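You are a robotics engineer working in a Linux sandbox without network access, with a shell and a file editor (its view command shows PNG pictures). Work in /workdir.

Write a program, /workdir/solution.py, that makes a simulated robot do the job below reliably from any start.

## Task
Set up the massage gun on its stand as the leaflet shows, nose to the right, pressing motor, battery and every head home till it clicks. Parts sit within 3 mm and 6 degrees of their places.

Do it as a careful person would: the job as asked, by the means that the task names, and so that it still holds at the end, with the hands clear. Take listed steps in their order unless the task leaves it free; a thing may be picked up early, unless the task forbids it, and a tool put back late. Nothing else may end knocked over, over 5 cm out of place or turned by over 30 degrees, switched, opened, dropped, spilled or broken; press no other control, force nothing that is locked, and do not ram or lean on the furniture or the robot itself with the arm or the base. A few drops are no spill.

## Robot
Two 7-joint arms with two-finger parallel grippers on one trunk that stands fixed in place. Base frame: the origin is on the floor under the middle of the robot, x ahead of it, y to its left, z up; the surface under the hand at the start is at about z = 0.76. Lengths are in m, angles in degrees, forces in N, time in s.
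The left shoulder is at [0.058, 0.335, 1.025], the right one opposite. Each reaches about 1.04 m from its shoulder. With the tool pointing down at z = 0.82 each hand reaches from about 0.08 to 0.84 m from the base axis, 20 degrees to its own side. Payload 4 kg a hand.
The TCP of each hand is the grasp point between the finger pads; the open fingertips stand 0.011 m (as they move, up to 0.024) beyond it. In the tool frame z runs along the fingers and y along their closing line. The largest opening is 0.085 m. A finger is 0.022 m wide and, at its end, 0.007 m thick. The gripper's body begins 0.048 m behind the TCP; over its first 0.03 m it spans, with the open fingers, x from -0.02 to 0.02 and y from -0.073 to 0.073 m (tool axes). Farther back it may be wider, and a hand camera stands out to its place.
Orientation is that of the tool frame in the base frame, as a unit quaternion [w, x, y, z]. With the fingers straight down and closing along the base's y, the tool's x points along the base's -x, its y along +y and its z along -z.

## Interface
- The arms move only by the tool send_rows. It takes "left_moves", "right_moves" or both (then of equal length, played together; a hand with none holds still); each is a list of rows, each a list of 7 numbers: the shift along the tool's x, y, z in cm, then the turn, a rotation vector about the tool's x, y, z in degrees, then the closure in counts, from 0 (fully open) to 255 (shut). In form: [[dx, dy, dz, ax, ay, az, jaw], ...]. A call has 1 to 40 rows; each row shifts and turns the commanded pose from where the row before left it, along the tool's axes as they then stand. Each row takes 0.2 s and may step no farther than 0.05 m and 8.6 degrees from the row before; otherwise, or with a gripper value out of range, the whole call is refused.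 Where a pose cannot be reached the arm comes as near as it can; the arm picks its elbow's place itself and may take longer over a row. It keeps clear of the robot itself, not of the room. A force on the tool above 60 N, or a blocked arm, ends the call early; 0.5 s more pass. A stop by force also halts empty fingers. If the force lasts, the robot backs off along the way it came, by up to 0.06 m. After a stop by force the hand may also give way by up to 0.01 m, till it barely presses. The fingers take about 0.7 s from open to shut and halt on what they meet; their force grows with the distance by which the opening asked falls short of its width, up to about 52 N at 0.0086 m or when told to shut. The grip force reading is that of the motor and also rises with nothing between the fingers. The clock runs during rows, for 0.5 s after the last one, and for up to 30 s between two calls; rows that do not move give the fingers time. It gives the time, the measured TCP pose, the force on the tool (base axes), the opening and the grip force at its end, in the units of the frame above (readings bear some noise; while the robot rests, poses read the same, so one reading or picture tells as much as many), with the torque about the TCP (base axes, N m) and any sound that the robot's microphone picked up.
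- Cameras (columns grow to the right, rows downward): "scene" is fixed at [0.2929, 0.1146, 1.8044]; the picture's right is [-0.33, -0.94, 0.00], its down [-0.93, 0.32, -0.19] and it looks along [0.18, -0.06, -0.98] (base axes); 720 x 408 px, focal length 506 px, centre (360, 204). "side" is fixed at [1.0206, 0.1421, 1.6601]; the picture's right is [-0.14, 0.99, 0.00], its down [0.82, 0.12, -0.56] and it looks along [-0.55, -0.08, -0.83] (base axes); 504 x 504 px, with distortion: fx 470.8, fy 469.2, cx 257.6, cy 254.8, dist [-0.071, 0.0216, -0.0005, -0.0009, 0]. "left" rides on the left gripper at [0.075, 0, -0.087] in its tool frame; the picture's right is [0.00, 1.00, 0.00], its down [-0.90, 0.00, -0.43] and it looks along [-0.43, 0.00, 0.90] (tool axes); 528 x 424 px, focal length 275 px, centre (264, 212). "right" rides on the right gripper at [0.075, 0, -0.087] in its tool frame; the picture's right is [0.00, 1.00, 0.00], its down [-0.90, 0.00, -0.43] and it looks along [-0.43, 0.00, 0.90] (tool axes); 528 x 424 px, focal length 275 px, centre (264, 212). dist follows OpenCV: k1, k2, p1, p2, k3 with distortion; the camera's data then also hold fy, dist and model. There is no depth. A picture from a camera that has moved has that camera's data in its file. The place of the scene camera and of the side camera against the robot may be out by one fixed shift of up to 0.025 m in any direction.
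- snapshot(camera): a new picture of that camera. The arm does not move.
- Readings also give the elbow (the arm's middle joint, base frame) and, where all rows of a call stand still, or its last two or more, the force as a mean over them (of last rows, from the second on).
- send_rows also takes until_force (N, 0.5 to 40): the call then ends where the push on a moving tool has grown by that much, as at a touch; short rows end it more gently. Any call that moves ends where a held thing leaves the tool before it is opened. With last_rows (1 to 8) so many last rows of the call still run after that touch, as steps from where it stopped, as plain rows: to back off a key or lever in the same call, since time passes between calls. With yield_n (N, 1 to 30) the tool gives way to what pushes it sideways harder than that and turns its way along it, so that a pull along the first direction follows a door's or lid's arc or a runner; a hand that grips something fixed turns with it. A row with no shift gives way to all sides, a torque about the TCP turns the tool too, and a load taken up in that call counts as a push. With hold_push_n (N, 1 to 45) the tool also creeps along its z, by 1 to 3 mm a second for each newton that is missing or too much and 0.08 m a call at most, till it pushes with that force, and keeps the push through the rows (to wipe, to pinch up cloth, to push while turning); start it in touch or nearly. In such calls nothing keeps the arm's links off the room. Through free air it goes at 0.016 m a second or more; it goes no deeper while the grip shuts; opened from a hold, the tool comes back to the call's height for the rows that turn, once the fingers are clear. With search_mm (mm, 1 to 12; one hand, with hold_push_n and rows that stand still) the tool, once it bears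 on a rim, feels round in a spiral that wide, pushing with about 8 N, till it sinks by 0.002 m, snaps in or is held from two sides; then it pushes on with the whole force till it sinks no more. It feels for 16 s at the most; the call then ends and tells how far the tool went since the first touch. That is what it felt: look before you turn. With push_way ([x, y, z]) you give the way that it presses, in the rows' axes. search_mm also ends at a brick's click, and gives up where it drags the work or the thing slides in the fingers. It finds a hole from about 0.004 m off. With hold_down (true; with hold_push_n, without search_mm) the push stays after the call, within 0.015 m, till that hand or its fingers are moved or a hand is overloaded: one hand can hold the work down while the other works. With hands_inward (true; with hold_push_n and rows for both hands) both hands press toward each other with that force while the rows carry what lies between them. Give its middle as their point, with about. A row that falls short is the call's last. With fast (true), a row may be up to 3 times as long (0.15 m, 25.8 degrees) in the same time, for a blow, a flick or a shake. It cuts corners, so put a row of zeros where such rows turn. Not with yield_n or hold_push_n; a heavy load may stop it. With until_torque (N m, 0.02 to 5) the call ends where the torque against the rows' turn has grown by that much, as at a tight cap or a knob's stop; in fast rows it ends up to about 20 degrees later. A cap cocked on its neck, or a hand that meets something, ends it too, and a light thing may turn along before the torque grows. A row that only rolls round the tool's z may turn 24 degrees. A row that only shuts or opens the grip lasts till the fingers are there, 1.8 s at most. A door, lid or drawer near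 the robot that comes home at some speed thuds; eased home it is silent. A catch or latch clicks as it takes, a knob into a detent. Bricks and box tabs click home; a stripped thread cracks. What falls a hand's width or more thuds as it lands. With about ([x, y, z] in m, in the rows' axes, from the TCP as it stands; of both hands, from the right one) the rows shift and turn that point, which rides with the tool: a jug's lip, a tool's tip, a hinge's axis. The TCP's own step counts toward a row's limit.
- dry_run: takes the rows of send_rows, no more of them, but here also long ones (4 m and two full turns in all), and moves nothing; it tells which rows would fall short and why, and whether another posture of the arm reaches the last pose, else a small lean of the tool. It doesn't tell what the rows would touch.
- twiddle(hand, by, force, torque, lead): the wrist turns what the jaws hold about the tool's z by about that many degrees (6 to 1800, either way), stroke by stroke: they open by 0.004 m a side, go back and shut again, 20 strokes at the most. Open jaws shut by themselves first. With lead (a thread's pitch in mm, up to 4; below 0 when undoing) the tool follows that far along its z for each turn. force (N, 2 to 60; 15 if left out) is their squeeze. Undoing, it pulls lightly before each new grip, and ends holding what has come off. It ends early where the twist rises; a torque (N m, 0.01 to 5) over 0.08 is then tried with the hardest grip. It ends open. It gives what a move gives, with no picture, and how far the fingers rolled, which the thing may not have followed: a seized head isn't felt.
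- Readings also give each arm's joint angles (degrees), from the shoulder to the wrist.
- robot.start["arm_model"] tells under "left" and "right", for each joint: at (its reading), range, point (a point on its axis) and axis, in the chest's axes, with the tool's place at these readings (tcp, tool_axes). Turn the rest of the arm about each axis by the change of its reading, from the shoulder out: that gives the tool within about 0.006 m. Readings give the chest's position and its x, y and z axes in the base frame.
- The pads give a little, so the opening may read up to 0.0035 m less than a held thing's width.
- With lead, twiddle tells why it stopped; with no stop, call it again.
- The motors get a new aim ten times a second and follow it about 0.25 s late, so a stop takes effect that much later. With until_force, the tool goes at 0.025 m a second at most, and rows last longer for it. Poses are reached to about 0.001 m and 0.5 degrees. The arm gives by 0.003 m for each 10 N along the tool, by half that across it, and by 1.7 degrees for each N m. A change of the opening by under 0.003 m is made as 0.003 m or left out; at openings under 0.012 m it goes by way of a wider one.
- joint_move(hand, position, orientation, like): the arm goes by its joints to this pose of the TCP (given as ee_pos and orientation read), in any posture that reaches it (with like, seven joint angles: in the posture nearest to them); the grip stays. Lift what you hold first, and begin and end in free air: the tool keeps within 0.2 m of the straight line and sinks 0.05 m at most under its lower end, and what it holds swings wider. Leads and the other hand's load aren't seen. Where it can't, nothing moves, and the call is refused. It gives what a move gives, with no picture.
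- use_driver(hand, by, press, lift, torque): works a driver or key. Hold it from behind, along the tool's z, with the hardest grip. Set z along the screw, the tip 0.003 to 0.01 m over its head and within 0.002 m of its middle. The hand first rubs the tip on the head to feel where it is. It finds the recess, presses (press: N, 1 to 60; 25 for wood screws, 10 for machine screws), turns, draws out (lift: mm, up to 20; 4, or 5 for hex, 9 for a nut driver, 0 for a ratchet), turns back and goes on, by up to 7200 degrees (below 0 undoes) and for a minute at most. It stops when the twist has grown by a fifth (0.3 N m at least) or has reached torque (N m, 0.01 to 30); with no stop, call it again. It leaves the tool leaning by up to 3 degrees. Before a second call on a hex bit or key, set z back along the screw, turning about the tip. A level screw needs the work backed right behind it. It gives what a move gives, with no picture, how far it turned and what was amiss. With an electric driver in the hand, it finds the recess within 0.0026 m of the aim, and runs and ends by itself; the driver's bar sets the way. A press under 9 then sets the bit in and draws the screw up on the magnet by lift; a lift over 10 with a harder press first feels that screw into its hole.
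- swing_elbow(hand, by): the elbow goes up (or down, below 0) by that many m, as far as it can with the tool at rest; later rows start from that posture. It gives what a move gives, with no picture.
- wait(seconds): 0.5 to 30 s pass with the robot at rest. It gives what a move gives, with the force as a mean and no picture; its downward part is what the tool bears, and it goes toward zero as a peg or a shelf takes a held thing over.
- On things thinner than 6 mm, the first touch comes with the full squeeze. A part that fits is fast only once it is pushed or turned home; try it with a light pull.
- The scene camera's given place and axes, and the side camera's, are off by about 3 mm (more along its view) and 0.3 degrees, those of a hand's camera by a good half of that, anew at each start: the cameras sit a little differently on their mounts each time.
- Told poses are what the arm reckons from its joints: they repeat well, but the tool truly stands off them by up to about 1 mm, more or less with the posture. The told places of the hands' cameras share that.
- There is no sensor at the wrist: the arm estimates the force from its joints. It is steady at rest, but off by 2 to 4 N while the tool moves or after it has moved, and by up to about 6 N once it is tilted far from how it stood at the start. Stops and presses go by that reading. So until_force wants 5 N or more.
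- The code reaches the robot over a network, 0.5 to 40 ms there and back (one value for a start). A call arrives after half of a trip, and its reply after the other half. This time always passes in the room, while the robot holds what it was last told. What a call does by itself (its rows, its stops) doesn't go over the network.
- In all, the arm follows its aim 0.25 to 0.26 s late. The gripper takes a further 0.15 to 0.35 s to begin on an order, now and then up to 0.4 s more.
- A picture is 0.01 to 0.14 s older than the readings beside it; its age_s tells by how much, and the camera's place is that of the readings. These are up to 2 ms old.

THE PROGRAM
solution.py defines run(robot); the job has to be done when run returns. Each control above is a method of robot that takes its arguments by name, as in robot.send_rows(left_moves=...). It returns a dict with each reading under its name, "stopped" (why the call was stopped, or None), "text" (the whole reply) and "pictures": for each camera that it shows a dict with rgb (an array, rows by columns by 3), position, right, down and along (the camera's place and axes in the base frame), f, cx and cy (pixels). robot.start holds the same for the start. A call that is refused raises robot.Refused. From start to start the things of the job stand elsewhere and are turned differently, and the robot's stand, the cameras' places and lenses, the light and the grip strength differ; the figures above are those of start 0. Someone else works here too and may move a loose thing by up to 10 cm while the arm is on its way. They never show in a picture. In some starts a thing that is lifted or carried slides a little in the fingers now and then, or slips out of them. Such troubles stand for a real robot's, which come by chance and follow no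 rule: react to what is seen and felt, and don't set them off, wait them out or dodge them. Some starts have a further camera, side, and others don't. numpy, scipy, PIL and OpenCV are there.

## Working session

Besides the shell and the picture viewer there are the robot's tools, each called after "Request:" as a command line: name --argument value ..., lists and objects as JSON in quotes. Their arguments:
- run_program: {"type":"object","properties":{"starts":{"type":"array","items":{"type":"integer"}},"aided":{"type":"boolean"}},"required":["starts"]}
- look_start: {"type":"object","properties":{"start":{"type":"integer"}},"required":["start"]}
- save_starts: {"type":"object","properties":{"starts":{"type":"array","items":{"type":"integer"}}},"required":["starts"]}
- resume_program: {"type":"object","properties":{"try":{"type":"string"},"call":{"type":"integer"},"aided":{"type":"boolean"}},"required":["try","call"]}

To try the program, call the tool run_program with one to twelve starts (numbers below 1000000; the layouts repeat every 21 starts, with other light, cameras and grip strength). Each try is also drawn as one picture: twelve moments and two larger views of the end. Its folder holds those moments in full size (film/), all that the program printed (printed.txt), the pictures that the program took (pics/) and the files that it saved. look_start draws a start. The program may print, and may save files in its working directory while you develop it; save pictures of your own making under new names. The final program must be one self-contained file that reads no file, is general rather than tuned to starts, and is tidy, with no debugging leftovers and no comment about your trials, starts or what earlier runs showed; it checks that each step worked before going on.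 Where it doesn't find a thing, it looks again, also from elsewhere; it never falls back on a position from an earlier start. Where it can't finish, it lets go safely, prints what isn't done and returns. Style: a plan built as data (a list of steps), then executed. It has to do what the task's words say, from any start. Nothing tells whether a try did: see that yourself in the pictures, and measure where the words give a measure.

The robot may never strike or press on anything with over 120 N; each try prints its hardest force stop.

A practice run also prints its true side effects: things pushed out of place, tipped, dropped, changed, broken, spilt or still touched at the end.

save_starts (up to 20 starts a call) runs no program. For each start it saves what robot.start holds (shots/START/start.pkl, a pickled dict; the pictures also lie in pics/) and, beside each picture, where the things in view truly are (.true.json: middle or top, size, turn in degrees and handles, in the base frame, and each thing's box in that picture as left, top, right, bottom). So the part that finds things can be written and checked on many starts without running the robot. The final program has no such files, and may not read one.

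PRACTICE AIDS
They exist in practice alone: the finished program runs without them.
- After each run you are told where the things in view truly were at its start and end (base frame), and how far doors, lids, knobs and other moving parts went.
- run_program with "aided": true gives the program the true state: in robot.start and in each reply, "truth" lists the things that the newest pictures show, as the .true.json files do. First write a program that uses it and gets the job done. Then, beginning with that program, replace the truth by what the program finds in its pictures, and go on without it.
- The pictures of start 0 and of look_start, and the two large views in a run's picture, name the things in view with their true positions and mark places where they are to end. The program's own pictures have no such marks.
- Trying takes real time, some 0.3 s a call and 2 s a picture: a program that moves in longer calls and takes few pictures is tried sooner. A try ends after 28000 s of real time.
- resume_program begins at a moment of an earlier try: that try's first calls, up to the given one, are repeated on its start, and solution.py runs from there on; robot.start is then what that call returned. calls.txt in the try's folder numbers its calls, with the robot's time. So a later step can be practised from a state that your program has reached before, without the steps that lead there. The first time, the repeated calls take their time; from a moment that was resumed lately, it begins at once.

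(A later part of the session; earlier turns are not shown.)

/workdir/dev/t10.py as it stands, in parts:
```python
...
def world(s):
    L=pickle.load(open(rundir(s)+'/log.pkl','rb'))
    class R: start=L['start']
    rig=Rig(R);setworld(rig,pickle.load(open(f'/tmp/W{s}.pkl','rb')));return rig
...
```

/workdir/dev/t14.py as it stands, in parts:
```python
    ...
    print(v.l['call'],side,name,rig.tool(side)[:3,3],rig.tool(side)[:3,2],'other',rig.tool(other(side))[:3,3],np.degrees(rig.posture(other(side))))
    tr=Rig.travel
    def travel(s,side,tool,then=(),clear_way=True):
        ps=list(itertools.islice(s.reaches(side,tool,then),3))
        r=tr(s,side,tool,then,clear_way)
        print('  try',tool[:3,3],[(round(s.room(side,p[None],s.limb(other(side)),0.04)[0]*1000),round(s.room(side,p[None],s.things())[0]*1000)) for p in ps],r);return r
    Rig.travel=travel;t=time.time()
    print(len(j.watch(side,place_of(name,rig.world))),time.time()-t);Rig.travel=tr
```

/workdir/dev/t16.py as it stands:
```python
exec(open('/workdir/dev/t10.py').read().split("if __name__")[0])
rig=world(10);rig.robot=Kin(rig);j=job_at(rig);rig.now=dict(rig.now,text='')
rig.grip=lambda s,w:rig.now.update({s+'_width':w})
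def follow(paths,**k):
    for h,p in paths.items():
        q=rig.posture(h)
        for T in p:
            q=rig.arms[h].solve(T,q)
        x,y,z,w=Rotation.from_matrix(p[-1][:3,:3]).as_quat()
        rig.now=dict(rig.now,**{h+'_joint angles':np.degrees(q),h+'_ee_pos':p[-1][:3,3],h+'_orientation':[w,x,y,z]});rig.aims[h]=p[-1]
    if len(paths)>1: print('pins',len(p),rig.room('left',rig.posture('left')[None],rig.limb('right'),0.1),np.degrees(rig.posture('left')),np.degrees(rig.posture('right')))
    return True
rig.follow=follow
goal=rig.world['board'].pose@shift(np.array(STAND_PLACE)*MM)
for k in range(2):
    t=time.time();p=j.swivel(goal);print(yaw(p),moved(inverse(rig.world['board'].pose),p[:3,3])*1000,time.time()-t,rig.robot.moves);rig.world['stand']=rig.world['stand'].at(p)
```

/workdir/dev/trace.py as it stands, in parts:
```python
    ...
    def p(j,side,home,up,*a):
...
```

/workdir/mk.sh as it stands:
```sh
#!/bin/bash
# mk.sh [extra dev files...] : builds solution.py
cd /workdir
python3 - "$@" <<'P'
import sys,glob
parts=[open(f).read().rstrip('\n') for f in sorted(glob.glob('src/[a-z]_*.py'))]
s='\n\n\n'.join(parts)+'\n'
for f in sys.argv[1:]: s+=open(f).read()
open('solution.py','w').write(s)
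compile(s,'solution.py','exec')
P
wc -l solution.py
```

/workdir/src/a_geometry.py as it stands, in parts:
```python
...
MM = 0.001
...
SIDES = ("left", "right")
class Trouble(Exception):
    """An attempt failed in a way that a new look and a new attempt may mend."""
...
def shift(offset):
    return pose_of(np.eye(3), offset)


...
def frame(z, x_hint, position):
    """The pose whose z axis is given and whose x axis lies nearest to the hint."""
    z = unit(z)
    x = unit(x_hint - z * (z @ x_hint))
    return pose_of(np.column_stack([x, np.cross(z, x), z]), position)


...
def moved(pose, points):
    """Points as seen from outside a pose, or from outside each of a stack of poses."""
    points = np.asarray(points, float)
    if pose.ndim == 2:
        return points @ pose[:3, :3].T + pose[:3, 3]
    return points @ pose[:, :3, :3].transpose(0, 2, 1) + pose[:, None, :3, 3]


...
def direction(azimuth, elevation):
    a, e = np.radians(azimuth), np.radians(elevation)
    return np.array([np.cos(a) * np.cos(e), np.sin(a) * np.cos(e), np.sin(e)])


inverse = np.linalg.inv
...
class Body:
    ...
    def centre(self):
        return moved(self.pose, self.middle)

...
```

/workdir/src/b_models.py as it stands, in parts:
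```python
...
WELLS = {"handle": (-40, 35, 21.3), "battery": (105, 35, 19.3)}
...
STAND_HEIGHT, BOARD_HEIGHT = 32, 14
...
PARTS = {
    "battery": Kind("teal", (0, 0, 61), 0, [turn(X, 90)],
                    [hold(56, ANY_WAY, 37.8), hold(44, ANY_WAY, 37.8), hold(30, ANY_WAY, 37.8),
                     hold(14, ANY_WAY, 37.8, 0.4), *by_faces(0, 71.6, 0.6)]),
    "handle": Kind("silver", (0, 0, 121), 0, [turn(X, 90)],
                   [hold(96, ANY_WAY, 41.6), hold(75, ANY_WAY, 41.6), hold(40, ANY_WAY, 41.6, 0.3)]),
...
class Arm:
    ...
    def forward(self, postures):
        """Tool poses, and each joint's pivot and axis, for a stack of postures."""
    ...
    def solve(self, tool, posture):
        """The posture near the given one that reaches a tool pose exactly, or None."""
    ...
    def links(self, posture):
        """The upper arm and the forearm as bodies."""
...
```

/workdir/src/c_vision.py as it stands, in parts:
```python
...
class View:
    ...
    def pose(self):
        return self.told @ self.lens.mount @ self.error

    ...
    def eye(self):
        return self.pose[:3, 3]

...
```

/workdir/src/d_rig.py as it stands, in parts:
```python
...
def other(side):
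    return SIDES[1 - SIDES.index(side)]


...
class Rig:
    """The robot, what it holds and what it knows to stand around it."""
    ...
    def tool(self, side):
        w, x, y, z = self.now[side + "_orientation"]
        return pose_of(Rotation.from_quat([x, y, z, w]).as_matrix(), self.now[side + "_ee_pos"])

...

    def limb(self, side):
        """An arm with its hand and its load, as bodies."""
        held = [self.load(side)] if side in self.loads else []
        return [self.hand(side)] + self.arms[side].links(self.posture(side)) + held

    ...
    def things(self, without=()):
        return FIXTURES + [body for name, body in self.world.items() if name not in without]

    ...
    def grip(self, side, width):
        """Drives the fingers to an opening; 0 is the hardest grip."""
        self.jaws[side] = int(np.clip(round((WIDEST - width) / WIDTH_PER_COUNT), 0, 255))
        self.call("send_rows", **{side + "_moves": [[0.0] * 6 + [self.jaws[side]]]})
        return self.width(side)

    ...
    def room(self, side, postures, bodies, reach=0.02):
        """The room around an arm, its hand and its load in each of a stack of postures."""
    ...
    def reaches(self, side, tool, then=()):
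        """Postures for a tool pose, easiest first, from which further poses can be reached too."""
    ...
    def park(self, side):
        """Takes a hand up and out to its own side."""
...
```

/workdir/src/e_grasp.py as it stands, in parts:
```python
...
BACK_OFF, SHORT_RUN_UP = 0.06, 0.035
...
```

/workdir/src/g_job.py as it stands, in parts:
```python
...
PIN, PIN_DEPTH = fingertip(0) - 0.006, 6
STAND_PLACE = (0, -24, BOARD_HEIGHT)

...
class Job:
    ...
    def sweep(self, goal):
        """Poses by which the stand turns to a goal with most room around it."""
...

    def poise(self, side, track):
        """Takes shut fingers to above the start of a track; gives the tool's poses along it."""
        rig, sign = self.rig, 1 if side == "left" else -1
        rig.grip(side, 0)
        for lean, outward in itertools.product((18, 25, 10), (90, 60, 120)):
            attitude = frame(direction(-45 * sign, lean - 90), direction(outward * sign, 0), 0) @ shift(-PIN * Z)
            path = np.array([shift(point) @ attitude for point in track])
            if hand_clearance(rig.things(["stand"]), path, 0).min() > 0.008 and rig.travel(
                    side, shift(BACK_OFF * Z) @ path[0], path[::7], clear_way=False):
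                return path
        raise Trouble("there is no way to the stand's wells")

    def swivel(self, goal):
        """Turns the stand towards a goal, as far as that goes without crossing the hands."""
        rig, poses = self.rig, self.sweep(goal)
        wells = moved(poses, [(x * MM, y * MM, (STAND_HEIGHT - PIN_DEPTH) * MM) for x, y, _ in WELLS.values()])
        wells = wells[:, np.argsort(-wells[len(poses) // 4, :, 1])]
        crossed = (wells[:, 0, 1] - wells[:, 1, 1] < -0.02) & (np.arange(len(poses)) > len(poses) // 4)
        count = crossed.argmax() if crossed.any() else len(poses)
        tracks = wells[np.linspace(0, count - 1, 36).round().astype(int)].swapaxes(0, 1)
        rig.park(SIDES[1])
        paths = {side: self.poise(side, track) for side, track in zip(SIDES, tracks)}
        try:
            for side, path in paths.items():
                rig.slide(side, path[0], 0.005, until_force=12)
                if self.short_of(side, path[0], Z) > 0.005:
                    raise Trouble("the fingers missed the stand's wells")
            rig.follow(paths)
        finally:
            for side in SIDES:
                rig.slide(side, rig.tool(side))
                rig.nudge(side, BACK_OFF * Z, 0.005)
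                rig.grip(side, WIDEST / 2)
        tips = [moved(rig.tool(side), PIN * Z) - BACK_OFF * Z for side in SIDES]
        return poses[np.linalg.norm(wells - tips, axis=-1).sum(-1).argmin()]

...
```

```bash
cd /workdir && export OMP_NUM_THREADS=1; cat > /tmp/p.py <<'E'
s=open('/workdir/dev/t16.py').read()
s=s.replace("goal=rig.world","""tr=Rig.travel
def travel(s,side,tool,then=(),clear_way=True):
    ps=list(itertools.islice(s.reaches(side,tool,then),3))
    r=tr(s,side,tool,then,clear_way)
    print('  try',side,tool[:3,3],[(round(s.room(side,p[None],s.limb(other(side)),0.04)[0]*1000),round(s.room(side,p[None],s.things())[0]*1000)) for p in ps],r);return r
Rig.travel=travel
hc=hand_clearance
def hand_clearance(b,t,w,*a):
    r=hc(b,t,w,*a)
    if len(t)==36 and r.min()<0.008: print('hc',[(x.name,round(hc([x],t,w).min()*1000)) for x in b if hc([x],t,w).min()<0.008])
    return r
goal=rig.world""")
exec(s)
E
python3 /tmp/p.py 2>&1 | cut -c1-150 | head -24
```

```text
  try right [ 0.42 -0.5   1.1 ] [(40, 20), (40, 20), (40, 20)] True
  try left [0.6  0.18 0.88] [(40, 20), (40, 20), (40, 20)] True
  try right [0.64 0.03 0.88] [(40, 20), (40, 20), (40, 20)] True
pins 36 [0.03] [ 41.49  43.33  24.46  94.89 137.23 -34.05  99.65] [  20.86   63.77  -19.46   47.6    14.95   53.2  -122.87]
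-174.76843323798028 [ -5.78 -16.71  14.24] 0.24653124809265137 [('right', np.float64(24.0)), ('left', np.float64(64.0)), ('left', np.float64(64.0)), (
  try right [ 0.42 -0.5   1.1 ] [(40, 20), (40, 20), (40, 20)] True
  try left [0.72 0.05 0.88] [(40, 20), (40, 20), (40, 20)] True
hc [('handle', -15)]
hc [('handle', -5)]
hc [('handle', -20)]
hc [('handle', -20)]
hc [('handle', -13)]
hc [('handle', -21)]
hc [('handle', -5)]
hc [('handle', 4)]
hc [('handle', -8)]
Traceback (most recent call last):
  File "/tmp/p.py", line 14, in <module>
    exec(s)
    ~~~~^^^
  File "<string>", line 27, in <module>
  File "/workdir/src/g_job.py", line 276, in swivel
    paths = {side: self.poise(side, track) for side, track in zip(SIDES, tracks)}
                   ~~~~~~~~~~^^^^^^^^^^^^^
```

```bash
cd /workdir && export OMP_NUM_THREADS=1; python3 - <<'E'
J='src/g_job.py'
s=open(J).read()
i=s.index("    def poise(self");j=s.index("    def swivel(self")
s=s[:i]+'''    def poise(self, side, track, beside):
        """Takes shut fingers to above the start of a track; gives tool poses along it, clear of other such paths."""
        rig, sign = self.rig, 1 if side == "left" else -1
        rig.grip(side, 0)
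        hand = [rig.hand(side, np.eye(4))]
        for outward, lean in itertools.product((90, 60, 120, 30, 150, 0, 180), (18, 10, 25)):
            attitude = frame(direction(-45 * sign, lean - 90), direction(outward * sign, 0), 0) @ shift(-PIN * Z)
            path = np.array([shift(point) @ attitude for point in track])
            if (hand_clearance(rig.things(["stand"]), path, 0).min() > 0.008
                    and all(hand_clearance(hand, inverse(second) @ path, 0).min() > 0.015 for second in beside)
                    and rig.travel(side, shift(BACK_OFF * Z) @ path[0], path[::7], clear_way=False)):
                return path
        raise Trouble("there is no way to the stand's wells")

'''+s[j:]
s=s.replace('''        paths = {side: self.poise(side, track) for side, track in zip(SIDES, tracks)}
''','''        paths = {}
        for side, track in zip(SIDES, tracks):
            paths[side] = self.poise(side, track, paths.values())
''')
open(J,'w').write(s)
E
python3 /tmp/p.py 2>&1 | grep -v ^hc| cut -c1-150 | tail -8; ./mk.sh dev/wrap.py dev/trace.py
```

```text
    ~~~~^^^
  File "<string>", line 27, in <module>
  File "/workdir/src/g_job.py", line 280, in swivel
    paths[side] = self.poise(side, track, paths.values())
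                  ~~~~~~~~~~^^^^^^^^^^^^^^^^^^^^^^^^^^^^^
  File "/workdir/src/g_job.py", line 267, in poise
    raise Trouble("there is no way to the stand's wells")
Trouble: there is no way to the stand's wells
2061 solution.py
```

```bash
cd /workdir && export OMP_NUM_THREADS=1; python3 /tmp/p.py 2>&1 | cut -c1-150 | sed -n 6,36p | tr '\n' ';'
```

```text
  try right [ 0.42 -0.5   1.1 ] [(40, 20), (40, 20), (40, 20)] True;  try left [0.72 0.05 0.88] [(40, 20), (40, 20), (40, 20)] True;hc [('handle', -15)];hc [('handle', -5)];hc [('handle', -20)];hc [('handle', -5)];hc [('handle', 4)];hc [('handle', -13)];hc [('handle', -20)];hc [('handle', -8)];hc [('handle', -21)];hc [('handle', -8)];hc [('handle', 1)];hc [('handle', -14)];hc [('handle', -17)];hc [('handle', -8)];hc [('handle', -20)];hc [('handle', -7)];hc [('handle', 1)];hc [('handle', -14)];hc [('handle', -7)];hc [('handle', 1)];hc [('handle', -14)];Traceback (most recent call last):;  File "/tmp/p.py", line 14, in <module>;    exec(s);    ~~~~^^^;  File "<string>", line 27, in <module>;  File "/workdir/src/g_job.py", line 280, in swivel;    paths[side] = self.poise(side, track, paths.values());                  ~~~~~~~~~~^^^^^^^^^^^^^^^^^^^^^^^^^^^^^;
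```

```bash
cd /workdir && export OMP_NUM_THREADS=1; python3 - <<'E'
J='src/g_job.py'
s=open(J).read()
s=s.replace('''        for outward, lean in itertools.product((90, 60, 120, 30, 150, 0, 180), (18, 10, 25)):
            attitude = frame(direction(-45 * sign, lean - 90), direction(outward * sign, 0), 0) @ shift(-PIN * Z)
''','''        for (inward, lean), outward in itertools.product(PIN_LEANS, (90, 60, 120, 30, 150, 0, 180)):
            attitude = frame(direction(-inward * sign, lean - 90), direction(outward * sign, 0), 0) @ shift(-PIN * Z)
''')
s=s.replace("STAND_PLACE =","PIN_LEANS = ((45, 18), (45, 8), (0, 12), (45, 25), (0, 0))\nSTAND_PLACE =")
open(J,'w').write(s)
E
python3 /tmp/p.py 2>&1 | grep -v ^hc| cut -c1-150 | tail -6; ./mk.sh dev/wrap.py dev/trace.py
```

```text
  File "/workdir/src/g_job.py", line 281, in swivel
    paths[side] = self.poise(side, track, paths.values())
                  ~~~~~~~~~~^^^^^^^^^^^^^^^^^^^^^^^^^^^^^
  File "/workdir/src/g_job.py", line 268, in poise
    raise Trouble("there is no way to the stand's wells")
Trouble: there is no way to the stand's wells
2062 solution.py
```

```bash
cd /workdir && export OMP_NUM_THREADS=1; cat >> /tmp/p.py <<'E'
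E
sed -i "s/    if len(t)==36 and r.min()<0.008: print.*/    if len(t)==36: print('hc',len(b),round(r.min()*1000),r.argmin(),end=';')/" /tmp/p.py; python3 /tmp/p.py 2>&1 | tail -n 12 | head -4| cut -c1-1500; python3 -c "
exec(open('/workdir/dev/t10.py').read().split('if __name__')[0])
w=world(10).world
for n in PARTS: print(n,moved(inverse(w['board'].pose),w[n].centre())*1000)"
```

```text
hc 16 -15 17;hc 16 -5 8;hc 16 -20 27;hc 16 -8 20;hc 16 -17 32;hc 16 -7 19;hc 16 -7 19;hc 16 -6 14;hc 16 8 8;hc 16 -5 20;hc 16 3 19;hc 16 -4 32;hc 16 4 18;hc 16 4 18;hc 16 -5 20;hc 16 12 11;hc 1 20 0;  try right [0.57 0.04 0.88] [(-20, 20), (-20, 20), (-20, 20)] False
hc 16 -7 21;hc 16 7 21;hc 16 0 31;hc 16 7 20;hc 16 7 20;hc 16 -20 18;hc 16 -13 7;hc 16 -21 22;hc 16 -14 20;hc 16 -20 33;hc 16 -14 20;hc 16 -14 20;hc 16 -1 16;hc 16 20 35;hc 1 0 0;hc 16 -1 27;hc 16 13 17;hc 1 0 0;hc 16 5 28;hc 16 12 35;hc 1 -21 0;hc 16 13 15;hc 1 1 0;Traceback (most recent call last):
  File "/tmp/p.py", line 14, in <module>
    exec(s)
battery [281.17  76.66  33.04]
handle [193.49 -97.25  76.31]
motor [-248.18  -77.49   59.15]
ball [-287.58   76.89   57.76]
flat [215.12  36.72  28.62]
bullet [251.34 -41.6   25.93]
fork [ 289.51 -129.54   15.95]
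wedge [-289.93    0.29   54.55]
thumb [-209.8    74.97   55.11]
cushion [-209.82    0.06   51.15]
```

```bash
cd /workdir && export OMP_NUM_THREADS=1; python3 - <<'E'
def sub(f,a,b):
    s=open(f).read();assert s.count(a)==1,(f,a,s.count(a));open(f,'w').write(s.replace(a,b))
J='src/g_job.py'
s=open(J).read()
i=s.index("    def poise(self");j=s.index("        try:\n            for side, path in paths.items():")
s=s[:i]+'''    def pin_paths(self, side, track):
        """Ways to lead shut fingers along a track: the tool's poses, and the arm's postures at some of them."""
        rig, sign = self.rig, 1 if side == "left" else -1
        for (inward, lean), outward in itertools.product(PIN_LEANS, (90, 60, 120, 30, 150, 0, 180)):
            attitude = frame(direction(-inward * sign, lean - 90), direction(outward * sign, 0), 0) @ shift(-PIN * Z)
            path = np.array([shift(point) @ attitude for point in track])
            if hand_clearance(rig.things(["stand"]), path, 0).min() > 0.008:
                for posture in itertools.islice(rig.reaches(side, shift(BACK_OFF * Z) @ path[0], path[::7]), 1):
                    yield path, [rig.arms[side].solve(tool, posture) for tool in path[::7]]

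    def poise(self, wells):
        """Takes the hands to above the wells; gives paths for them along as much of the wells' way as has room."""
        rig = self.rig
        for side in SIDES:
            rig.park(side)
            rig.grip(side, 0)
        for share in (1, 0.6, 0.3):
            tracks = wells[np.linspace(0, share * (len(wells) - 1), 36).round().astype(int)].swapaxes(0, 1)
            for (left, lefts), (right, rights) in itertools.product(*map(self.pin_paths, SIDES, tracks)):
                paths = dict(zip(SIDES, (left, right)))
                if all(rig.room("right", b[None], rig.limb("left", a), 0.04)[0] > 0.03 for a, b in zip(lefts, rights)):
                    if not all(rig.travel(side, shift(BACK_OFF * Z) @ path[0], path[::7], clear_way=False)
                               for side, path in paths.items()):
                        break
                    return paths
        raise Trouble("there is no way to the stand's wells")

    def swivel(self, goal):
        """Turns the stand towards a goal, as far as that goes without crossing the hands; gives about its pose."""
        rig, poses = self.rig, self.sweep(goal)
        wells = moved(poses, [(x * MM, y * MM, (STAND_HEIGHT - PIN_DEPTH) * MM) for x, y, _ in WELLS.values()])
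        wells = wells[:, np.argsort(-wells[len(poses) // 4, :, 1])]
        crossed = (wells[:, 0, 1] - wells[:, 1, 1] < -0.02) & (np.arange(len(poses)) > len(poses) // 4)
        paths = self.poise(wells[:crossed.argmax()] if crossed.any() else wells)
'''+s[j:]
s=s.replace("PIN_LEANS = ((45, 18), (45, 8), (0, 12), (45, 25), (0, 0))","PIN_LEANS = ((50, 18), (75, 20), (60, 9), (0, 10), (0, 0))")
open(J,'w').write(s)
sub('src/d_rig.py','''    def limb(self, side):
        """An arm with its hand and its load, as bodies."""
''','''    def limb(self, side, posture=None):
        """An arm with its hand and its load, as bodies; or the bare arm in another posture."""
        if posture is not None:
            return [self.hand(side, self.arms[side].forward(posture[None])[0][0])] + self.arms[side].links(posture)
''')
E
sed -i 's/for k in range(2):/for k in range(3):/' dev/t16.py; python3 dev/t16.py 2>&1 | cut -c1-150 | tail -6; ./mk.sh dev/wrap.py dev/trace.py
```

```text
pins 36 [0.03] [ 40.    43.52  23.7   94.16 136.48 -35.6  100.78] [ 18.28  67.91 -17.63  38.14   0.81  62.2  -81.79]
-174.76843323798028 [ -5.78 -16.71  14.24] 1.2750885486602783 [('left', np.float64(31.0)), ('right', np.float64(24.0)), ('left', np.float64(65.0)), ('
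pins 36 [0.04] [  1.53  58.17 -18.83  61.33  -2.58  53.11  -9.96] [ 26.3   60.76  -1.58  49.3    6.73  61.18 -90.15]
-90.1818038603946 [  0. -24.  14.] 0.7313640117645264 [('left', np.float64(31.0)), ('right', np.float64(24.0)), ('left', np.float64(65.0)), ('left', n
pins 36 [0.08] [ 12.59  52.48  -1.01  70.16 -14.38  43.73 -92.47] [  20.49   55.66   -0.79   62.96  -11.15   46.09 -102.77]
-90.18180386039458 [  0. -24.  14.] 0.6781582832336426 [('left', np.float64(31.0)), ('right', np.float64(24.0)), ('left', np.float64(65.0)), ('left', 
2072 solution.py
```

Request:
run_program --starts '[0,1,3,5,8,10,11,13]' --aided true

```text
start 0: the program ran to its end; ended at 1222 s after 725 calls; force stops 0; side effects: none; picture: runs/013_start0/film.png
truly, at the start (base frame, m): gun stand middle [0.552, 0.041, 0.79], turned -91.0 degrees; gun handle middle [0.496, -0.168, 0.836], turned -91.0 degrees; gun motor middle [0.502, 0.301, 0.819], turned -91.0 degrees; spare battery middle [0.652, -0.242, 0.793], turned 103.0 degrees; flat head middle [0.61, -0.186, 0.789], turned -60.0 degrees; bullet head middle [0.573, -0.249, 0.817], turned -1.0 degrees; fork head middle [0.529, -0.255, 0.785], turned -1.0 degrees; wedge head middle [0.58, 0.331, 0.814], turned -1.0 degrees; thumb head middle [0.654, 0.25, 0.814], turned -1.0 degrees; cushion head middle [0.579, 0.251, 0.812], turned -1.0 degrees; ball head middle [0.655, 0.33, 0.818], turned -1.0 degrees; grey latch tongue middle [0.723, -0.124, 0.904], turned to 0.0 degrees (shut 0.0, open 20.0); A-marked box front latch middle [0.733, -0.124, 0.911], turned to 165.0 degrees (shut 0.0, open 165.0); drying board middle [0.576, 0.041, 0.779], turned -91.0 degrees; red gym shorts middle [0.602, 0.516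, 0.79], its own corners (two of the hem, then the upper outer ends) [[0.558, 0.403, 0.785], [0.531, 0.518, 0.761], [0.678, 0.552, 0.762], [0.578, 0.382, 0.767]], the middle of its top edge [0.725, 0.481, 0.776], 19% lying open; A-marked box middle [0.873, -0.124, 0.848], turned 0.0 degrees
truly, at the end (base frame, m): gun stand middle [0.552, 0.042, 0.79], turned -91.0 degrees; gun handle middle [0.646, -0.214, 0.795], turned -37.0 degrees; gun motor middle [0.699, -0.15, 0.795], turned -37.0 degrees; spare battery middle [0.586, -0.064, 0.816], turned 153.0 degrees; flat head middle [0.519, 0.168, 0.816], turned -115.0 degrees; bullet head middle [0.519, 0.117, 0.825], turned 49.0 degrees; fork head middle [0.652, -0.4, 0.771], turned -45.0 degrees; wedge head middle [0.518, 0.017, 0.822], turned -91.0 degrees; thumb head middle [0.517, -0.033, 0.822], turned -90.0 degrees; cushion head middle [0.516, -0.083, 0.82], turned -31.0 degrees; ball head middle [0.51, -0.399, 0.778], turned 154.0 degrees; red gym shorts middle [0.602, 0.516, 0.79], its own corners (two of the hem, then the upper outer ends) [[0.558, 0.403, 0.785], [0.531, 0.518, 0.761], [0.678, 0.552, 0.762], [0.578, 0.382, 0.767]], the middle of its top edge [0.725, 0.481, 0.776], 19% lying open
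truly, parts that move: grey latch tongue turns from 0 (shut) to 20 (open) degrees: 0 at the start, 0 to 0 on the way, 0 at the end; A-marked box front latch turns from 0 (shut) to 165 (open) degrees: 165 at the start, 165 to 165 on the way, 165 at the end; kitchen scale tare button slides from 0 (shut) to 2 (open) mm: -0 at the start, -0 to -0 on the way, -0 at the end; A-marked box rear latch turns from 0 (shut) to 165 (open) degrees: 165 at the start, 164.9 to 165 on the way, 164.9 at the end; collar grip turns from 0 (shut) to 40 (open) degrees: -0 at the start, -0 to -0 on the way, -0 at the end
Not done: install the ball (joint_move was refused: it found no way there; nothing moved).
Not done: install the fork (joint_move was refused: it found no way there; nothing moved).

start 1: the program ran to its end; ended at 710 s after 455 calls; force stops 0; side effects: gun ball is still touched; picture: runs/013_start1/film.png
truly, at the start (base frame, m): gun stand middle [0.608, -0.027, 0.79], turned -89.0 degrees; gun handle middle [0.709, -0.334, 0.836], turned 80.0 degrees; gun motor middle [0.549, 0.23, 0.819], turned -89.0 degrees; spare battery middle [0.776, -0.328, 0.786], turned -32.0 degrees; flat head middle [0.6, -0.225, 0.788], turned -117.0 degrees; bullet head middle [0.64, -0.317, 0.817], turned 1.0 degrees; fork head middle [0.519, -0.254, 0.782], turned -80.0 degrees; wedge head middle [0.626, 0.263, 0.814], turned 1.0 degrees; thumb head middle [0.703, 0.185, 0.814], turned 1.0 degrees; cushion head middle [0.628, 0.183, 0.812], turned 1.0 degrees; ball head middle [0.701, 0.265, 0.818], turned 1.0 degrees; drying board middle [0.633, -0.027, 0.779], turned -89.0 degrees; grey latch tongue middle [0.773, -0.174, 0.904], turned to 0.0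 degrees (shut 0.0, open 20.0); A-marked box front latch middle [0.783, -0.174, 0.911], turned to 165.0 degrees (shut 0.0, open 165.0); red gym shorts middle [0.652, 0.466, 0.79], its own corners (two of the hem, then the upper outer ends) [[0.608, 0.353, 0.785], [0.581, 0.468, 0.761], [0.728, 0.502, 0.762], [0.628, 0.332, 0.767]], the middle of its top edge [0.775, 0.431, 0.776], 19% lying open
truly, at the end (base frame, m): gun stand middle [0.608, -0.027, 0.79], turned -89.0 degrees; gun handle middle [0.644, 0.014, 0.842], turned 116.0 degrees; gun motor middle [0.644, 0.011, 0.925], turned -89.0 degrees; spare battery middle [0.647, -0.131, 0.816], turned -97.0 degrees; flat head middle [0.6, -0.225, 0.789], turned -117.0 degrees; bullet head middle [0.64, -0.317, 0.817], turned 1.0 degrees; fork head middle [0.505, -0.251, 0.773], turned -72.0 degrees; wedge head middle [0.626, 0.263, 0.814], turned 1.0 degrees; thumb head middle [0.703, 0.185, 0.814], turned 1.0 degrees; cushion head middle [0.628, 0.183, 0.812], turned 1.0 degrees; ball head middle [0.648, -0.144, 0.933], turned 173.0 degrees; grey latch tongue middle [0.773, -0.174, 0.904], turned to 0.0 degrees (shut 0.0, open 20.0); A-marked box front latch middle [0.783, -0.174, 0.911], turned to 165.0 degrees (shut 0.0, open 165.0); drying board middle [0.633, -0.027, 0.779], turned -89.0 degrees; A-marked box middle [0.923, -0.174, 0.848], turned 0.0 degrees; massage gun leaflet middle [0.888, 0.179, 0.893], turned -92.0 degrees
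truly, parts that move: grey latch tongue turns from 0 (shut) to 20 (open) degrees: 0 at the start, 0 to 0 on the way, 0 at the end; A-marked box front latch turns from 0 (shut) to 165 (open) degrees: 165 at the start, 165 to 165 on the way, 165 at the end; collar grip turns from 0 (shut) to 40 (open) degrees: -0 at the start, -0 to -0 on the way, -0 at the end; kitchen scale tare button slides from 0 (shut) to 2 (open) mm: -0 at the start, -0 to -0 on the way, -0 at the end
Not done: install the ball (the ball has slid in the fingers).
Not done: install the fork (there is nowhere to leave the ball).
Not done: install the wedge (there is nowhere to leave the ball).
Not done: install the thumb (there is nowhere to leave the ball).
Not done: install the cushion (there is nowhere to leave the ball).
Not done: install the bullet (there is nowhere to leave the ball).
Not done: install the flat (there is nowhere to leave the ball).
Not done: withdraw the hands (there is nowhere to leave the ball).

start 3: the program ran to its end; ended at 1515 s after 796 calls; force stops 0; side effects: gun thumb is still touched; picture: runs/013_start3/film.png
truly, at the start (base frame, m): gun stand middle [0.618, -0.117, 0.79], turned -90.0 degrees; gun handle middle [0.544, -0.325, 0.836], turned 0.0 degrees; gun motor middle [0.564, 0.142, 0.819], turned -90.0 degrees; spare battery middle [0.717, -0.379, 0.793], turned 135.0 degrees; flat head middle [0.593, -0.355, 0.788], turned -143.0 degrees; bullet head middle [0.696, -0.527, 0.772], turned -84.0 degrees; fork head middle [0.522, -0.445, 0.777], turned 29.0 degrees; wedge head middle [0.641, 0.173, 0.814], turned 0.0 degrees; thumb head middle [0.717, 0.094, 0.814], turned 0.0 degrees; cushion head middle [0.642, 0.093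, 0.812], turned 0.0 degrees; ball head middle [0.716, 0.174, 0.818], turned 0.0 degrees; grey latch tongue middle [0.773, -0.274, 0.904], turned to 0.0 degrees (shut 0.0, open 20.0); A-marked box front latch middle [0.783, -0.274, 0.911], turned to 165.0 degrees (shut 0.0, open 165.0); drying board middle [0.643, -0.117, 0.779], turned -90.0 degrees; red gym shorts middle [0.652, 0.366, 0.79], its own corners (two of the hem, then the upper outer ends) [[0.608, 0.253, 0.785], [0.581, 0.368, 0.761], [0.728, 0.402, 0.762], [0.628, 0.232, 0.767]], the middle of its top edge [0.775, 0.331, 0.776], 19% lying open
truly, at the end (base frame, m): gun stand middle [0.619, -0.116, 0.79], turned -90.0 degrees; gun handle middle [0.741, -0.173, 0.805], turned 36.0 degrees; gun motor middle [0.674, -0.14, 0.842], turned -111.0 degrees; spare battery middle [0.656, -0.221, 0.816], turned 148.0 degrees; flat head middle [0.593, -0.355, 0.789], turned -143.0 degrees; bullet head middle [0.696, -0.527, 0.772], turned -84.0 degrees; fork head middle [0.727, -0.596, 0.771], turned -44.0 degrees; wedge head middle [0.585, -0.141, 0.822], turned -91.0 degrees; thumb head middle [0.691, 0.094, 0.973], turned 0.0 degrees; cushion head middle [0.642, 0.093, 0.812], turned 0.0 degrees; ball head middle [0.589, -0.593, 0.778], turned 116.0 degrees; massage gun leaflet middle [0.884, 0.099, 0.893], turned -89.0 degrees; drying board middle [0.643, -0.117, 0.779], turned -90.0 degrees; red gym shorts middle [0.652, 0.366, 0.79], its own corners (two of the hem, then the upper outer ends) [[0.608, 0.253, 0.785], [0.581, 0.368, 0.761], [0.728, 0.402, 0.762], [0.628, 0.232, 0.767]], the middle of its top edge [0.775, 0.331, 0.776], 19% lying open; grey latch tongue middle [0.773, -0.274, 0.904],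 turned to 0.0 degrees (shut 0.0, open 20.0); A-marked box front latch middle [0.783, -0.274, 0.911], turned to 165.0 degrees (shut 0.0, open 165.0)
truly, parts that move: grey latch tongue turns from 0 (shut) to 20 (open) degrees: 0 at the start, 0 to 0 on the way, 0 at the end; A-marked box front latch turns from 0 (shut) to 165 (open) degrees: 165 at the start, 165 to 165 on the way, 165 at the end; kitchen scale tare button slides from 0 (shut) to 2 (open) mm: -0 at the start, -0 to -0 on the way, -0 at the end; collar grip turns from 0 (shut) to 40 (open) degrees: -0 at the start, -0 to -0 on the way, -0 at the end
Not done: install the ball (the motor isn't where it was).
Not done: install the fork (joint_move was refused: it found no way there; nothing moved).
Not done: install the thumb (joint_move was refused: it found no way there; nothing moved).
Not done: install the cushion (there is nowhere to leave the thumb).
Not done: install the bullet (there is nowhere to leave the thumb).
Not done: install the flat (there is nowhere to leave the thumb).
Not done: withdraw the hands (there is nowhere to leave the thumb).

start 5: the program ran to its end; ended at 816 s after 467 calls; force stops 0; side effects: gun thumb is still touched; picture: runs/013_start5/film.png
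truly, at the start (base frame, m): gun stand middle [0.62, -0.015, 0.79], turned -90.0 degrees; gun handle middle [0.545, -0.211, 0.836], turned 38.0 degrees; gun motor middle [0.567, 0.244, 0.819], turned -90.0 degrees; spare battery middle [0.737, -0.273, 0.793], turned 88.0 degrees; flat head middle [0.686, -0.206, 0.789], turned 100.0 degrees; bullet head middle [0.645, -0.305, 0.817], turned 0.0 degrees; fork head middle [0.521, -0.286, 0.778], turned -21.0 degrees; wedge head middle [0.645, 0.275, 0.814], turned 0.0 degrees; thumb head middle [0.72, 0.195, 0.814], turned 0.0 degrees; cushion head middle [0.645, 0.195, 0.812], turned 0.0 degrees; ball head middle [0.72, 0.275, 0.818], turned 0.0 degrees; grey latch tongue middle [0.773, -0.174, 0.904], turned to 0.0 degrees (shut 0.0, open 20.0); A-marked box front latch middle [0.783, -0.174, 0.911], turned to 165.0 degrees (shut 0.0, open 165.0); drying board middle [0.645, -0.015, 0.779], turned -90.0 degrees
truly, at the end (base frame, m): gun stand middle [0.62, -0.015, 0.79], turned -90.0 degrees; gun handle middle [0.657, 0.026, 0.842], turned 65.0 degrees; gun motor middle [0.657, 0.023, 0.925], turned -92.0 degrees; spare battery middle [0.656, -0.12, 0.816], turned -94.0 degrees; flat head middle [0.686, -0.205, 0.788], turned 108.0 degrees; bullet head middle [0.645, -0.305, 0.817], turned 0.0 degrees; fork head middle [0.587, 0.01, 0.824], turned 90.0 degrees; wedge head middle [0.587, -0.04, 0.822], turned -90.0 degrees; thumb head middle [0.696, 0.195, 0.972], turned 0.0 degrees; cushion head middle [0.645, 0.195, 0.812], turned 0.0 degrees; ball head middle [0.654, -0.075, 0.932], turned 176.0 degrees; massage gun leaflet middle [0.903, 0.215, 0.893], turned -94.0 degrees; drying board middle [0.645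, -0.015, 0.779], turned -90.0 degrees; red gym shorts middle [0.652, 0.466, 0.79], its own corners (two of the hem, then the upper outer ends) [[0.608, 0.353, 0.785], [0.581, 0.468, 0.761], [0.728, 0.502, 0.762], [0.628, 0.332, 0.767]], the middle of its top edge [0.775, 0.431, 0.776], 19% lying open; grey latch tongue middle [0.773, -0.174, 0.904], turned to 0.0 degrees (shut 0.0, open 20.0); A-marked box front latch middle [0.783, -0.174, 0.911], turned to 165.0 degrees (shut 0.0, open 165.0)
truly, parts that move: grey latch tongue turns from 0 (shut) to 20 (open) degrees: 0 at the start, 0 to 0 on the way, 0 at the end; A-marked box front latch turns from 0 (shut) to 165 (open) degrees: 165 at the start, 165 to 165 on the way, 165 at the end; kitchen scale tare button slides from 0 (shut) to 2 (open) mm: -0 at the start, -0 to -0 on the way, -0 at the end; collar grip turns from 0 (shut) to 40 (open) degrees: -0 at the start, -0 to -0 on the way, -0 at the end
Not done: install the thumb (joint_move was refused: it found no way there; nothing moved).
Not done: install the cushion (there is nowhere to leave the thumb).
Not done: install the bullet (there is nowhere to leave the thumb).
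Not done: install the flat (there is nowhere to leave the thumb).
Not done: withdraw the hands (there is nowhere to leave the thumb).

start 8: the program ran to its end; ended at 236 s after 201 calls; force stops 0; side effects: gun battery is still touched; picture: runs/013_start8/film.png
truly, at the start (base frame, m): gun stand middle [0.666, 0.035, 0.79], turned -88.0 degrees; gun handle middle [0.595, -0.164, 0.836], turned -159.0 degrees; gun motor middle [0.606, 0.292, 0.819], turned -88.0 degrees; spare battery middle [0.918, -0.296, 0.779], turned 175.0 degrees; flat head middle [0.752, -0.156, 0.789], turned -15.0 degrees; bullet head middle [0.614, -0.389, 0.772], turned 79.0 degrees; fork head middle [0.619, -0.257, 0.815], turned 2.0 degrees; wedge head middle [0.683, 0.325, 0.814], turned 2.0 degrees; thumb head middle [0.76, 0.247, 0.814], turned 2.0 degrees; cushion head middle [0.685, 0.245, 0.812], turned 2.0 degrees; ball head middle [0.758, 0.327, 0.818], turned 2.0 degrees
truly, at the end (base frame, m): gun stand middle [0.666, 0.035, 0.79], turned -88.0 degrees; gun handle middle [0.595, -0.164, 0.836], turned -159.0 degrees; gun motor middle [0.606, 0.292, 0.819], turned -88.0 degrees; spare battery middle [0.878, -0.295, 0.999], turned 175.0 degrees; flat head middle [0.752, -0.156, 0.789], turned -15.0 degrees; bullet head middle [0.614, -0.389, 0.772], turned 79.0 degrees; fork head middle [0.619, -0.257, 0.815], turned 2.0 degrees; wedge head middle [0.683, 0.325, 0.814], turned 2.0 degrees; thumb head middle [0.76, 0.247, 0.814], turned 2.0 degrees; cushion head middle [0.685, 0.245, 0.812], turned 2.0 degrees; ball head middle [0.758, 0.327, 0.818], turned 2.0 degrees; A-marked box front latch middle [0.833, -0.124, 0.911], turned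 to 165.0 degrees (shut 0.0, open 165.0); grey latch tongue middle [0.823, -0.124, 0.904], turned to 0.0 degrees (shut 0.0, open 20.0); A-marked box middle [0.973, -0.124, 0.848], turned 0.0 degrees; collar grip middle [1.196, -0.363, 0.802], turned to -0.0 degrees (shut 0.0, open 40.0); collar grip middle [1.181, -0.334, 0.775], turned to -0.0 degrees (shut 0.0, open 40.0)
truly, parts that move: grey latch tongue turns from 0 (shut) to 20 (open) degrees: 0 at the start, 0 to 0 on the way, 0 at the end; A-marked box front latch turns from 0 (shut) to 165 (open) degrees: 165 at the start, 165 to 165 on the way, 165 at the end; collar grip turns from 0 (shut) to 40 (open) degrees: -0 at the start, -0 to -0 on the way, -0 at the end; collar grip turns from 0 (shut) to 40 (open) degrees: -0 at the start, -0 to -0 on the way, -0 at the end; collar grip turns from 0 (shut) to 40 (open) degrees: -0 at the start, -0 to -0 on the way, -0 at the end; collar grip turns from 0 (shut) to 40 (open) degrees: -0 at the start, -0 to -0 on the way, -0 at the end
Not done: install the battery (joint_move was refused: it found no way there; nothing moved).
Not done: install the handle (joint_move was refused: it found no way there; nothing moved).
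Not done: install the motor (the handle isn't in its place).
Not done: install the ball (the motor isn't in its place).
Not done: install the fork (joint_move was refused: it found no way there; nothing moved).
Not done: install the wedge (joint_move was refused: it found no way there; nothing moved).
Not done: install the thumb (joint_move was refused: it found no way there; nothing moved).
Not done: install the cushion (joint_move was refused: it found no way there; nothing moved).
Not done: install the bullet (joint_move was refused: it found no way there; nothing moved).
Not done: install the flat (joint_move was refused: it found no way there; nothing moved).
Not done: withdraw the hands (joint_move was refused: it found no way there; nothing moved).

start 10: the program ran to its end; ended at 496 s after 310 calls; force stops 0; side effects: gun battery is still touched; picture: runs/013_start10/film.png
truly, at the start (base frame, m): gun stand middle [0.665, 0.087, 0.79], turned 106.0 degrees; gun handle middle [0.598, -0.117, 0.836], turned 10.0 degrees; gun motor middle [0.62, 0.336, 0.819], turned -90.0 degrees; spare battery middle [0.772, -0.206, 0.793], turned 85.0 degrees; flat head middle [0.732, -0.139, 0.789], turned -126.0 degrees; bullet head middle [0.654, -0.176, 0.786], turned 162.0 degrees; fork head middle [0.566, -0.213, 0.775], turned 158.0 degrees; wedge head middle [0.698, 0.366, 0.814], turned 0.0 degrees; thumb head middle [0.773, 0.286, 0.814], turned 0.0 degrees; cushion head middle [0.698, 0.286, 0.812], turned 0.0 degrees; ball head middle [0.773, 0.366, 0.818], turned 0.0 degrees; drying board middle [0.697, 0.076, 0.779], turned -90.0 degrees; red gym shorts middle [0.702, 0.566, 0.79], its own corners (two of the hem, then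 the upper outer ends) [[0.658, 0.454, 0.785], [0.631, 0.568, 0.761], [0.778, 0.602, 0.762], [0.678, 0.432, 0.767]], the middle of its top edge [0.825, 0.532, 0.776], 19% lying open
truly, at the end (base frame, m): gun stand middle [0.679, 0.082, 0.79], turned -98.0 degrees; gun handle middle [0.599, -0.117, 0.836], turned 11.0 degrees; gun motor middle [0.62, 0.336, 0.819], turned -90.0 degrees; spare battery middle [0.963, -0.081, 1.11], turned -155.0 degrees; flat head middle [0.732, -0.139, 0.789], turned -126.0 degrees; bullet head middle [0.654, -0.176, 0.786], turned 162.0 degrees; fork head middle [0.566, -0.213, 0.775], turned 157.0 degrees; wedge head middle [0.698, 0.366, 0.814], turned 0.0 degrees; thumb head middle [0.773, 0.286, 0.814], turned 0.0 degrees; cushion head middle [0.698, 0.286, 0.812], turned 0.0 degrees; ball head middle [0.773, 0.366, 0.818], turned 0.0 degrees; A-marked box front latch middle [0.833, -0.073, 0.911], turned to 165.0 degrees (shut 0.0, open 165.0); grey latch tongue middle [0.823, -0.073, 0.904], turned to 0.0 degrees (shut 0.0, open 20.0); grey latch tongue middle [1.124, -0.073, 0.904], turned to 0.0 degrees (shut 0.0, open 20.0); A-marked box middle [0.974, -0.073, 0.848], turned 0.0 degrees; red gym shorts middle [0.702, 0.566, 0.79], its own corners (two of the hem, then the upper outer ends) [[0.658, 0.454, 0.785], [0.631, 0.568, 0.761], [0.778, 0.602, 0.762], [0.678, 0.432, 0.767]], the middle of its top edge [0.825, 0.532, 0.776], 19% lying open
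truly, parts that move: grey latch tongue turns from 0 (shut) to 20 (open) degrees: 0 at the start, 0 to 0 on the way, 0 at the end; A-marked box front latch turns from 0 (shut) to 165 (open) degrees: 165 at the start, 165 to 165 on the way, 165 at the end; kitchen scale tare button slides from 0 (shut) to 2 (open) mm: -0 at the start, -0 to -0 on the way, -0 at the end; collar grip turns from 0 (shut) to 40 (open) degrees: -0 at the start, -0 to -0 on the way, -0 at the end; grey latch tongue turns from 0 (shut) to 20 (open) degrees: 0 at the start, 0 to 0 on the way, 0 at the end; grey latch tongue turns from 0 (shut) to 20 (open) degrees: 0 at the start, 0 to 0 on the way, 0 at the end
Not done: install the battery (joint_move was refused: it found no way there; nothing moved).
Not done: install the handle (joint_move was refused: it found no way there; nothing moved).
Not done: install the motor (the handle isn't in its place).
Not done: install the ball (the motor isn't in its place).
Not done: install the fork (joint_move was refused: it found no way there; nothing moved).
Not done: install the wedge (joint_move was refused: it found no way there; nothing moved).
Not done: install the thumb (joint_move was refused: it found no way there; nothing moved).
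Not done: install the cushion (joint_move was refused: it found no way there; nothing moved).
Not done: install the bullet (joint_move was refused: it found no way there; nothing moved).
Not done: install the flat (joint_move was refused: it found no way there; nothing moved).
Not done: withdraw the hands (joint_move was refused: it found no way there; nothing moved).

start 11: the program ran to its end; ended at 1433 s after 771 calls; force stops 0; side effects: gun wedge is still touched; picture: runs/013_start11/film.png
truly, at the start (base frame, m): gun stand middle [0.65, -0.128, 0.79], turned 100.0 degrees; gun handle middle [0.567, -0.325, 0.836], turned -90.0 degrees; gun motor middle [0.567, 0.144, 0.819], turned -90.0 degrees; spare battery middle [0.74, -0.385, 0.793], turned -87.0 degrees; flat head middle [0.645, -0.325, 0.808], turned 0.0 degrees; bullet head middle [0.645, -0.405, 0.817], turned 0.0 degrees; fork head middle [0.565, -0.405, 0.815], turned 0.0 degrees; wedge head middle [0.645, 0.175, 0.814], turned 0.0 degrees; thumb head middle [0.72, 0.095, 0.814], turned 0.0 degrees; cushion head middle [0.645, 0.095, 0.812], turned 0.0 degrees; ball head middle [0.72, 0.175, 0.818], turned 0.0 degrees; grey latch tongue middle [0.773, -0.274, 0.904], turned to 0.0 degrees (shut 0.0, open 20.0); A-marked box front latch middle [0.783, -0.274, 0.911], turned to 165.0 degrees (shut 0.0, open 165.0); drying board middle [0.645, -0.115, 0.779], turned -90.0 degrees
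truly, at the end (base frame, m): gun stand middle [0.631, -0.099, 0.79], turned -97.0 degrees; gun handle middle [0.601, -0.183, 0.829], turned -72.0 degrees; gun motor middle [0.681, -0.161, 0.832], turned -73.0 degrees; spare battery middle [0.653, -0.209, 0.816], turned 84.0 degrees; flat head middle [0.645, -0.325, 0.808], turned 0.0 degrees; bullet head middle [0.645, -0.405, 0.817], turned 0.0 degrees; fork head middle [0.6, -0.07, 0.824], turned 82.0 degrees; wedge head middle [0.645, 0.175, 0.874], turned 0.0 degrees; thumb head middle [0.72, 0.095, 0.814], turned 0.0 degrees; cushion head middle [0.645, 0.095, 0.812], turned 0.0 degrees; ball head middle [0.573, -0.556, 0.778], turned 96.0 degrees; red gym shorts middle [0.652, 0.366, 0.79], its own corners (two of the hem, then the upper outer ends) [[0.608, 0.253, 0.785], [0.581, 0.368, 0.761], [0.728, 0.402, 0.762], [0.628, 0.232, 0.767]], the middle of its top edge [0.775, 0.331, 0.776], 19% lying open; massage gun leaflet middle [0.893, 0.11, 0.893], turned -85.0 degrees; drying board middle [0.645, -0.115, 0.779], turned -90.0 degrees; kitchen scale tare button middle [0.807, 0.46, 0.779], slid to -0.0 (shut 0.0, open 0.002); kitchen scale middle [0.89, 0.52, 0.769], turned -87.0 degrees
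truly, parts that move: grey latch tongue turns from 0 (shut) to 20 (open) degrees: 0 at the start, 0 to 0 on the way, 0 at the end; A-marked box front latch turns from 0 (shut) to 165 (open) degrees: 165 at the start, 165 to 165 on the way, 165 at the end; kitchen scale tare button slides from 0 (shut) to 2 (open) mm: -0 at the start, -0 to -0 on the way, -0 at the end; collar grip turns from 0 (shut) to 40 (open) degrees: -0 at the start, -0 to -0 on the way, -0 at the end
Not done: install the ball (the motor isn't where it was).
Not done: install the wedge (joint_move was refused: it found no way there; nothing moved).
Not done: install the thumb (there is nowhere to leave the wedge).
Not done: install the cushion (there is nowhere to leave the wedge).
Not done: install the bullet (there is nowhere to leave the wedge).
Not done: install the flat (there is nowhere to leave the wedge).
Not done: withdraw the hands (there is nowhere to leave the wedge).

start 13: the program ran to its end; ended at 1077 s after 615 calls; force stops 0; side effects: gun wedge is still touched; picture: runs/013_start13/film.png
truly, at the start (base frame, m): gun stand middle [0.571, -0.114, 0.79], turned -90.0 degrees; gun handle middle [0.503, -0.304, 0.836], turned -17.0 degrees; gun motor middle [0.52, 0.145, 0.819], turned -90.0 degrees; spare battery middle [0.667, -0.364, 0.81], turned -90.0 degrees; flat head middle [0.596, -0.324, 0.808], turned 0.0 degrees; bullet head middle [0.579, -0.539, 0.772], turned 46.0 degrees; fork head middle [0.463, -0.367, 0.774], turned -81.0 degrees; wedge head middle [0.598, 0.176, 0.814], turned 0.0 degrees; thumb head middle [0.672, 0.096, 0.814], turned 0.0 degrees; cushion head middle [0.597, 0.096, 0.812], turned 0.0 degrees; ball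 head middle [0.673, 0.176, 0.818], turned 0.0 degrees; grey latch tongue middle [0.723, -0.274, 0.904], turned to 0.0 degrees (shut 0.0, open 20.0); A-marked box front latch middle [0.733, -0.274, 0.911], turned to 165.0 degrees (shut 0.0, open 165.0); drying board middle [0.596, -0.114, 0.779], turned -90.0 degrees; red gym shorts middle [0.602, 0.366, 0.79], its own corners (two of the hem, then the upper outer ends) [[0.558, 0.253, 0.785], [0.531, 0.368, 0.761], [0.678, 0.402, 0.762], [0.578, 0.232, 0.767]], the middle of its top edge [0.725, 0.331, 0.776], 19% lying open
truly, at the end (base frame, m): gun stand middle [0.571, -0.114, 0.79], turned -90.0 degrees; gun handle middle [0.607, -0.074, 0.842], turned 9.0 degrees; gun motor middle [0.607, -0.077, 0.925], turned -89.0 degrees; spare battery middle [0.607, -0.219, 0.816], turned -73.0 degrees; flat head middle [0.596, -0.324, 0.808], turned 0.0 degrees; bullet head middle [0.609, -0.502, 0.772], turned 62.0 degrees; fork head middle [0.538, -0.088, 0.824], turned 89.0 degrees; wedge head middle [0.599, 0.176, 0.873], turned -1.0 degrees; thumb head middle [0.672, 0.096, 0.814], turned 0.0 degrees; cushion head middle [0.597, 0.096, 0.812], turned 0.0 degrees; ball head middle [0.769, -0.059, 0.78], turned 123.0 degrees; red gym shorts middle [0.602, 0.366, 0.79], its own corners (two of the hem, then the upper outer ends) [[0.558, 0.253, 0.785], [0.531, 0.368, 0.761], [0.678, 0.402, 0.762], [0.578, 0.232, 0.767]], the middle of its top edge [0.725, 0.331, 0.776], 19% lying open; massage gun leaflet middle [0.836, 0.138, 0.893], turned -93.0 degrees; drying board middle [0.596, -0.114, 0.779], turned -90.0 degrees; kitchen scale tare button middle [0.757, 0.46, 0.779], slid to -0.0 (shut 0.0, open 0.002);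 kitchen scale middle [0.84, 0.52, 0.769], turned -87.0 degrees
truly, parts that move: grey latch tongue turns from 0 (shut) to 20 (open) degrees: 0 at the start, 0 to 0 on the way, 0 at the end; A-marked box front latch turns from 0 (shut) to 165 (open) degrees: 165 at the start, 165 to 165 on the way, 165 at the end; kitchen scale tare button slides from 0 (shut) to 2 (open) mm: -0 at the start, -0 to -0 on the way, -0 at the end; A-marked box rear latch turns from 0 (shut) to 165 (open) degrees: 165 at the start, 165 to 165 on the way, 165 at the end
Not done: install the ball (the fingers missed the ball).
Not done: install the wedge (joint_move was refused: it found no way there; nothing moved).
Not done: install the thumb (there is nowhere to leave the wedge).
Not done: install the cushion (there is nowhere to leave the wedge).
Not done: install the bullet (there is nowhere to leave the wedge).
Not done: install the flat (there is nowhere to leave the wedge).
Not done: withdraw the hands (there is nowhere to leave the wedge).
```

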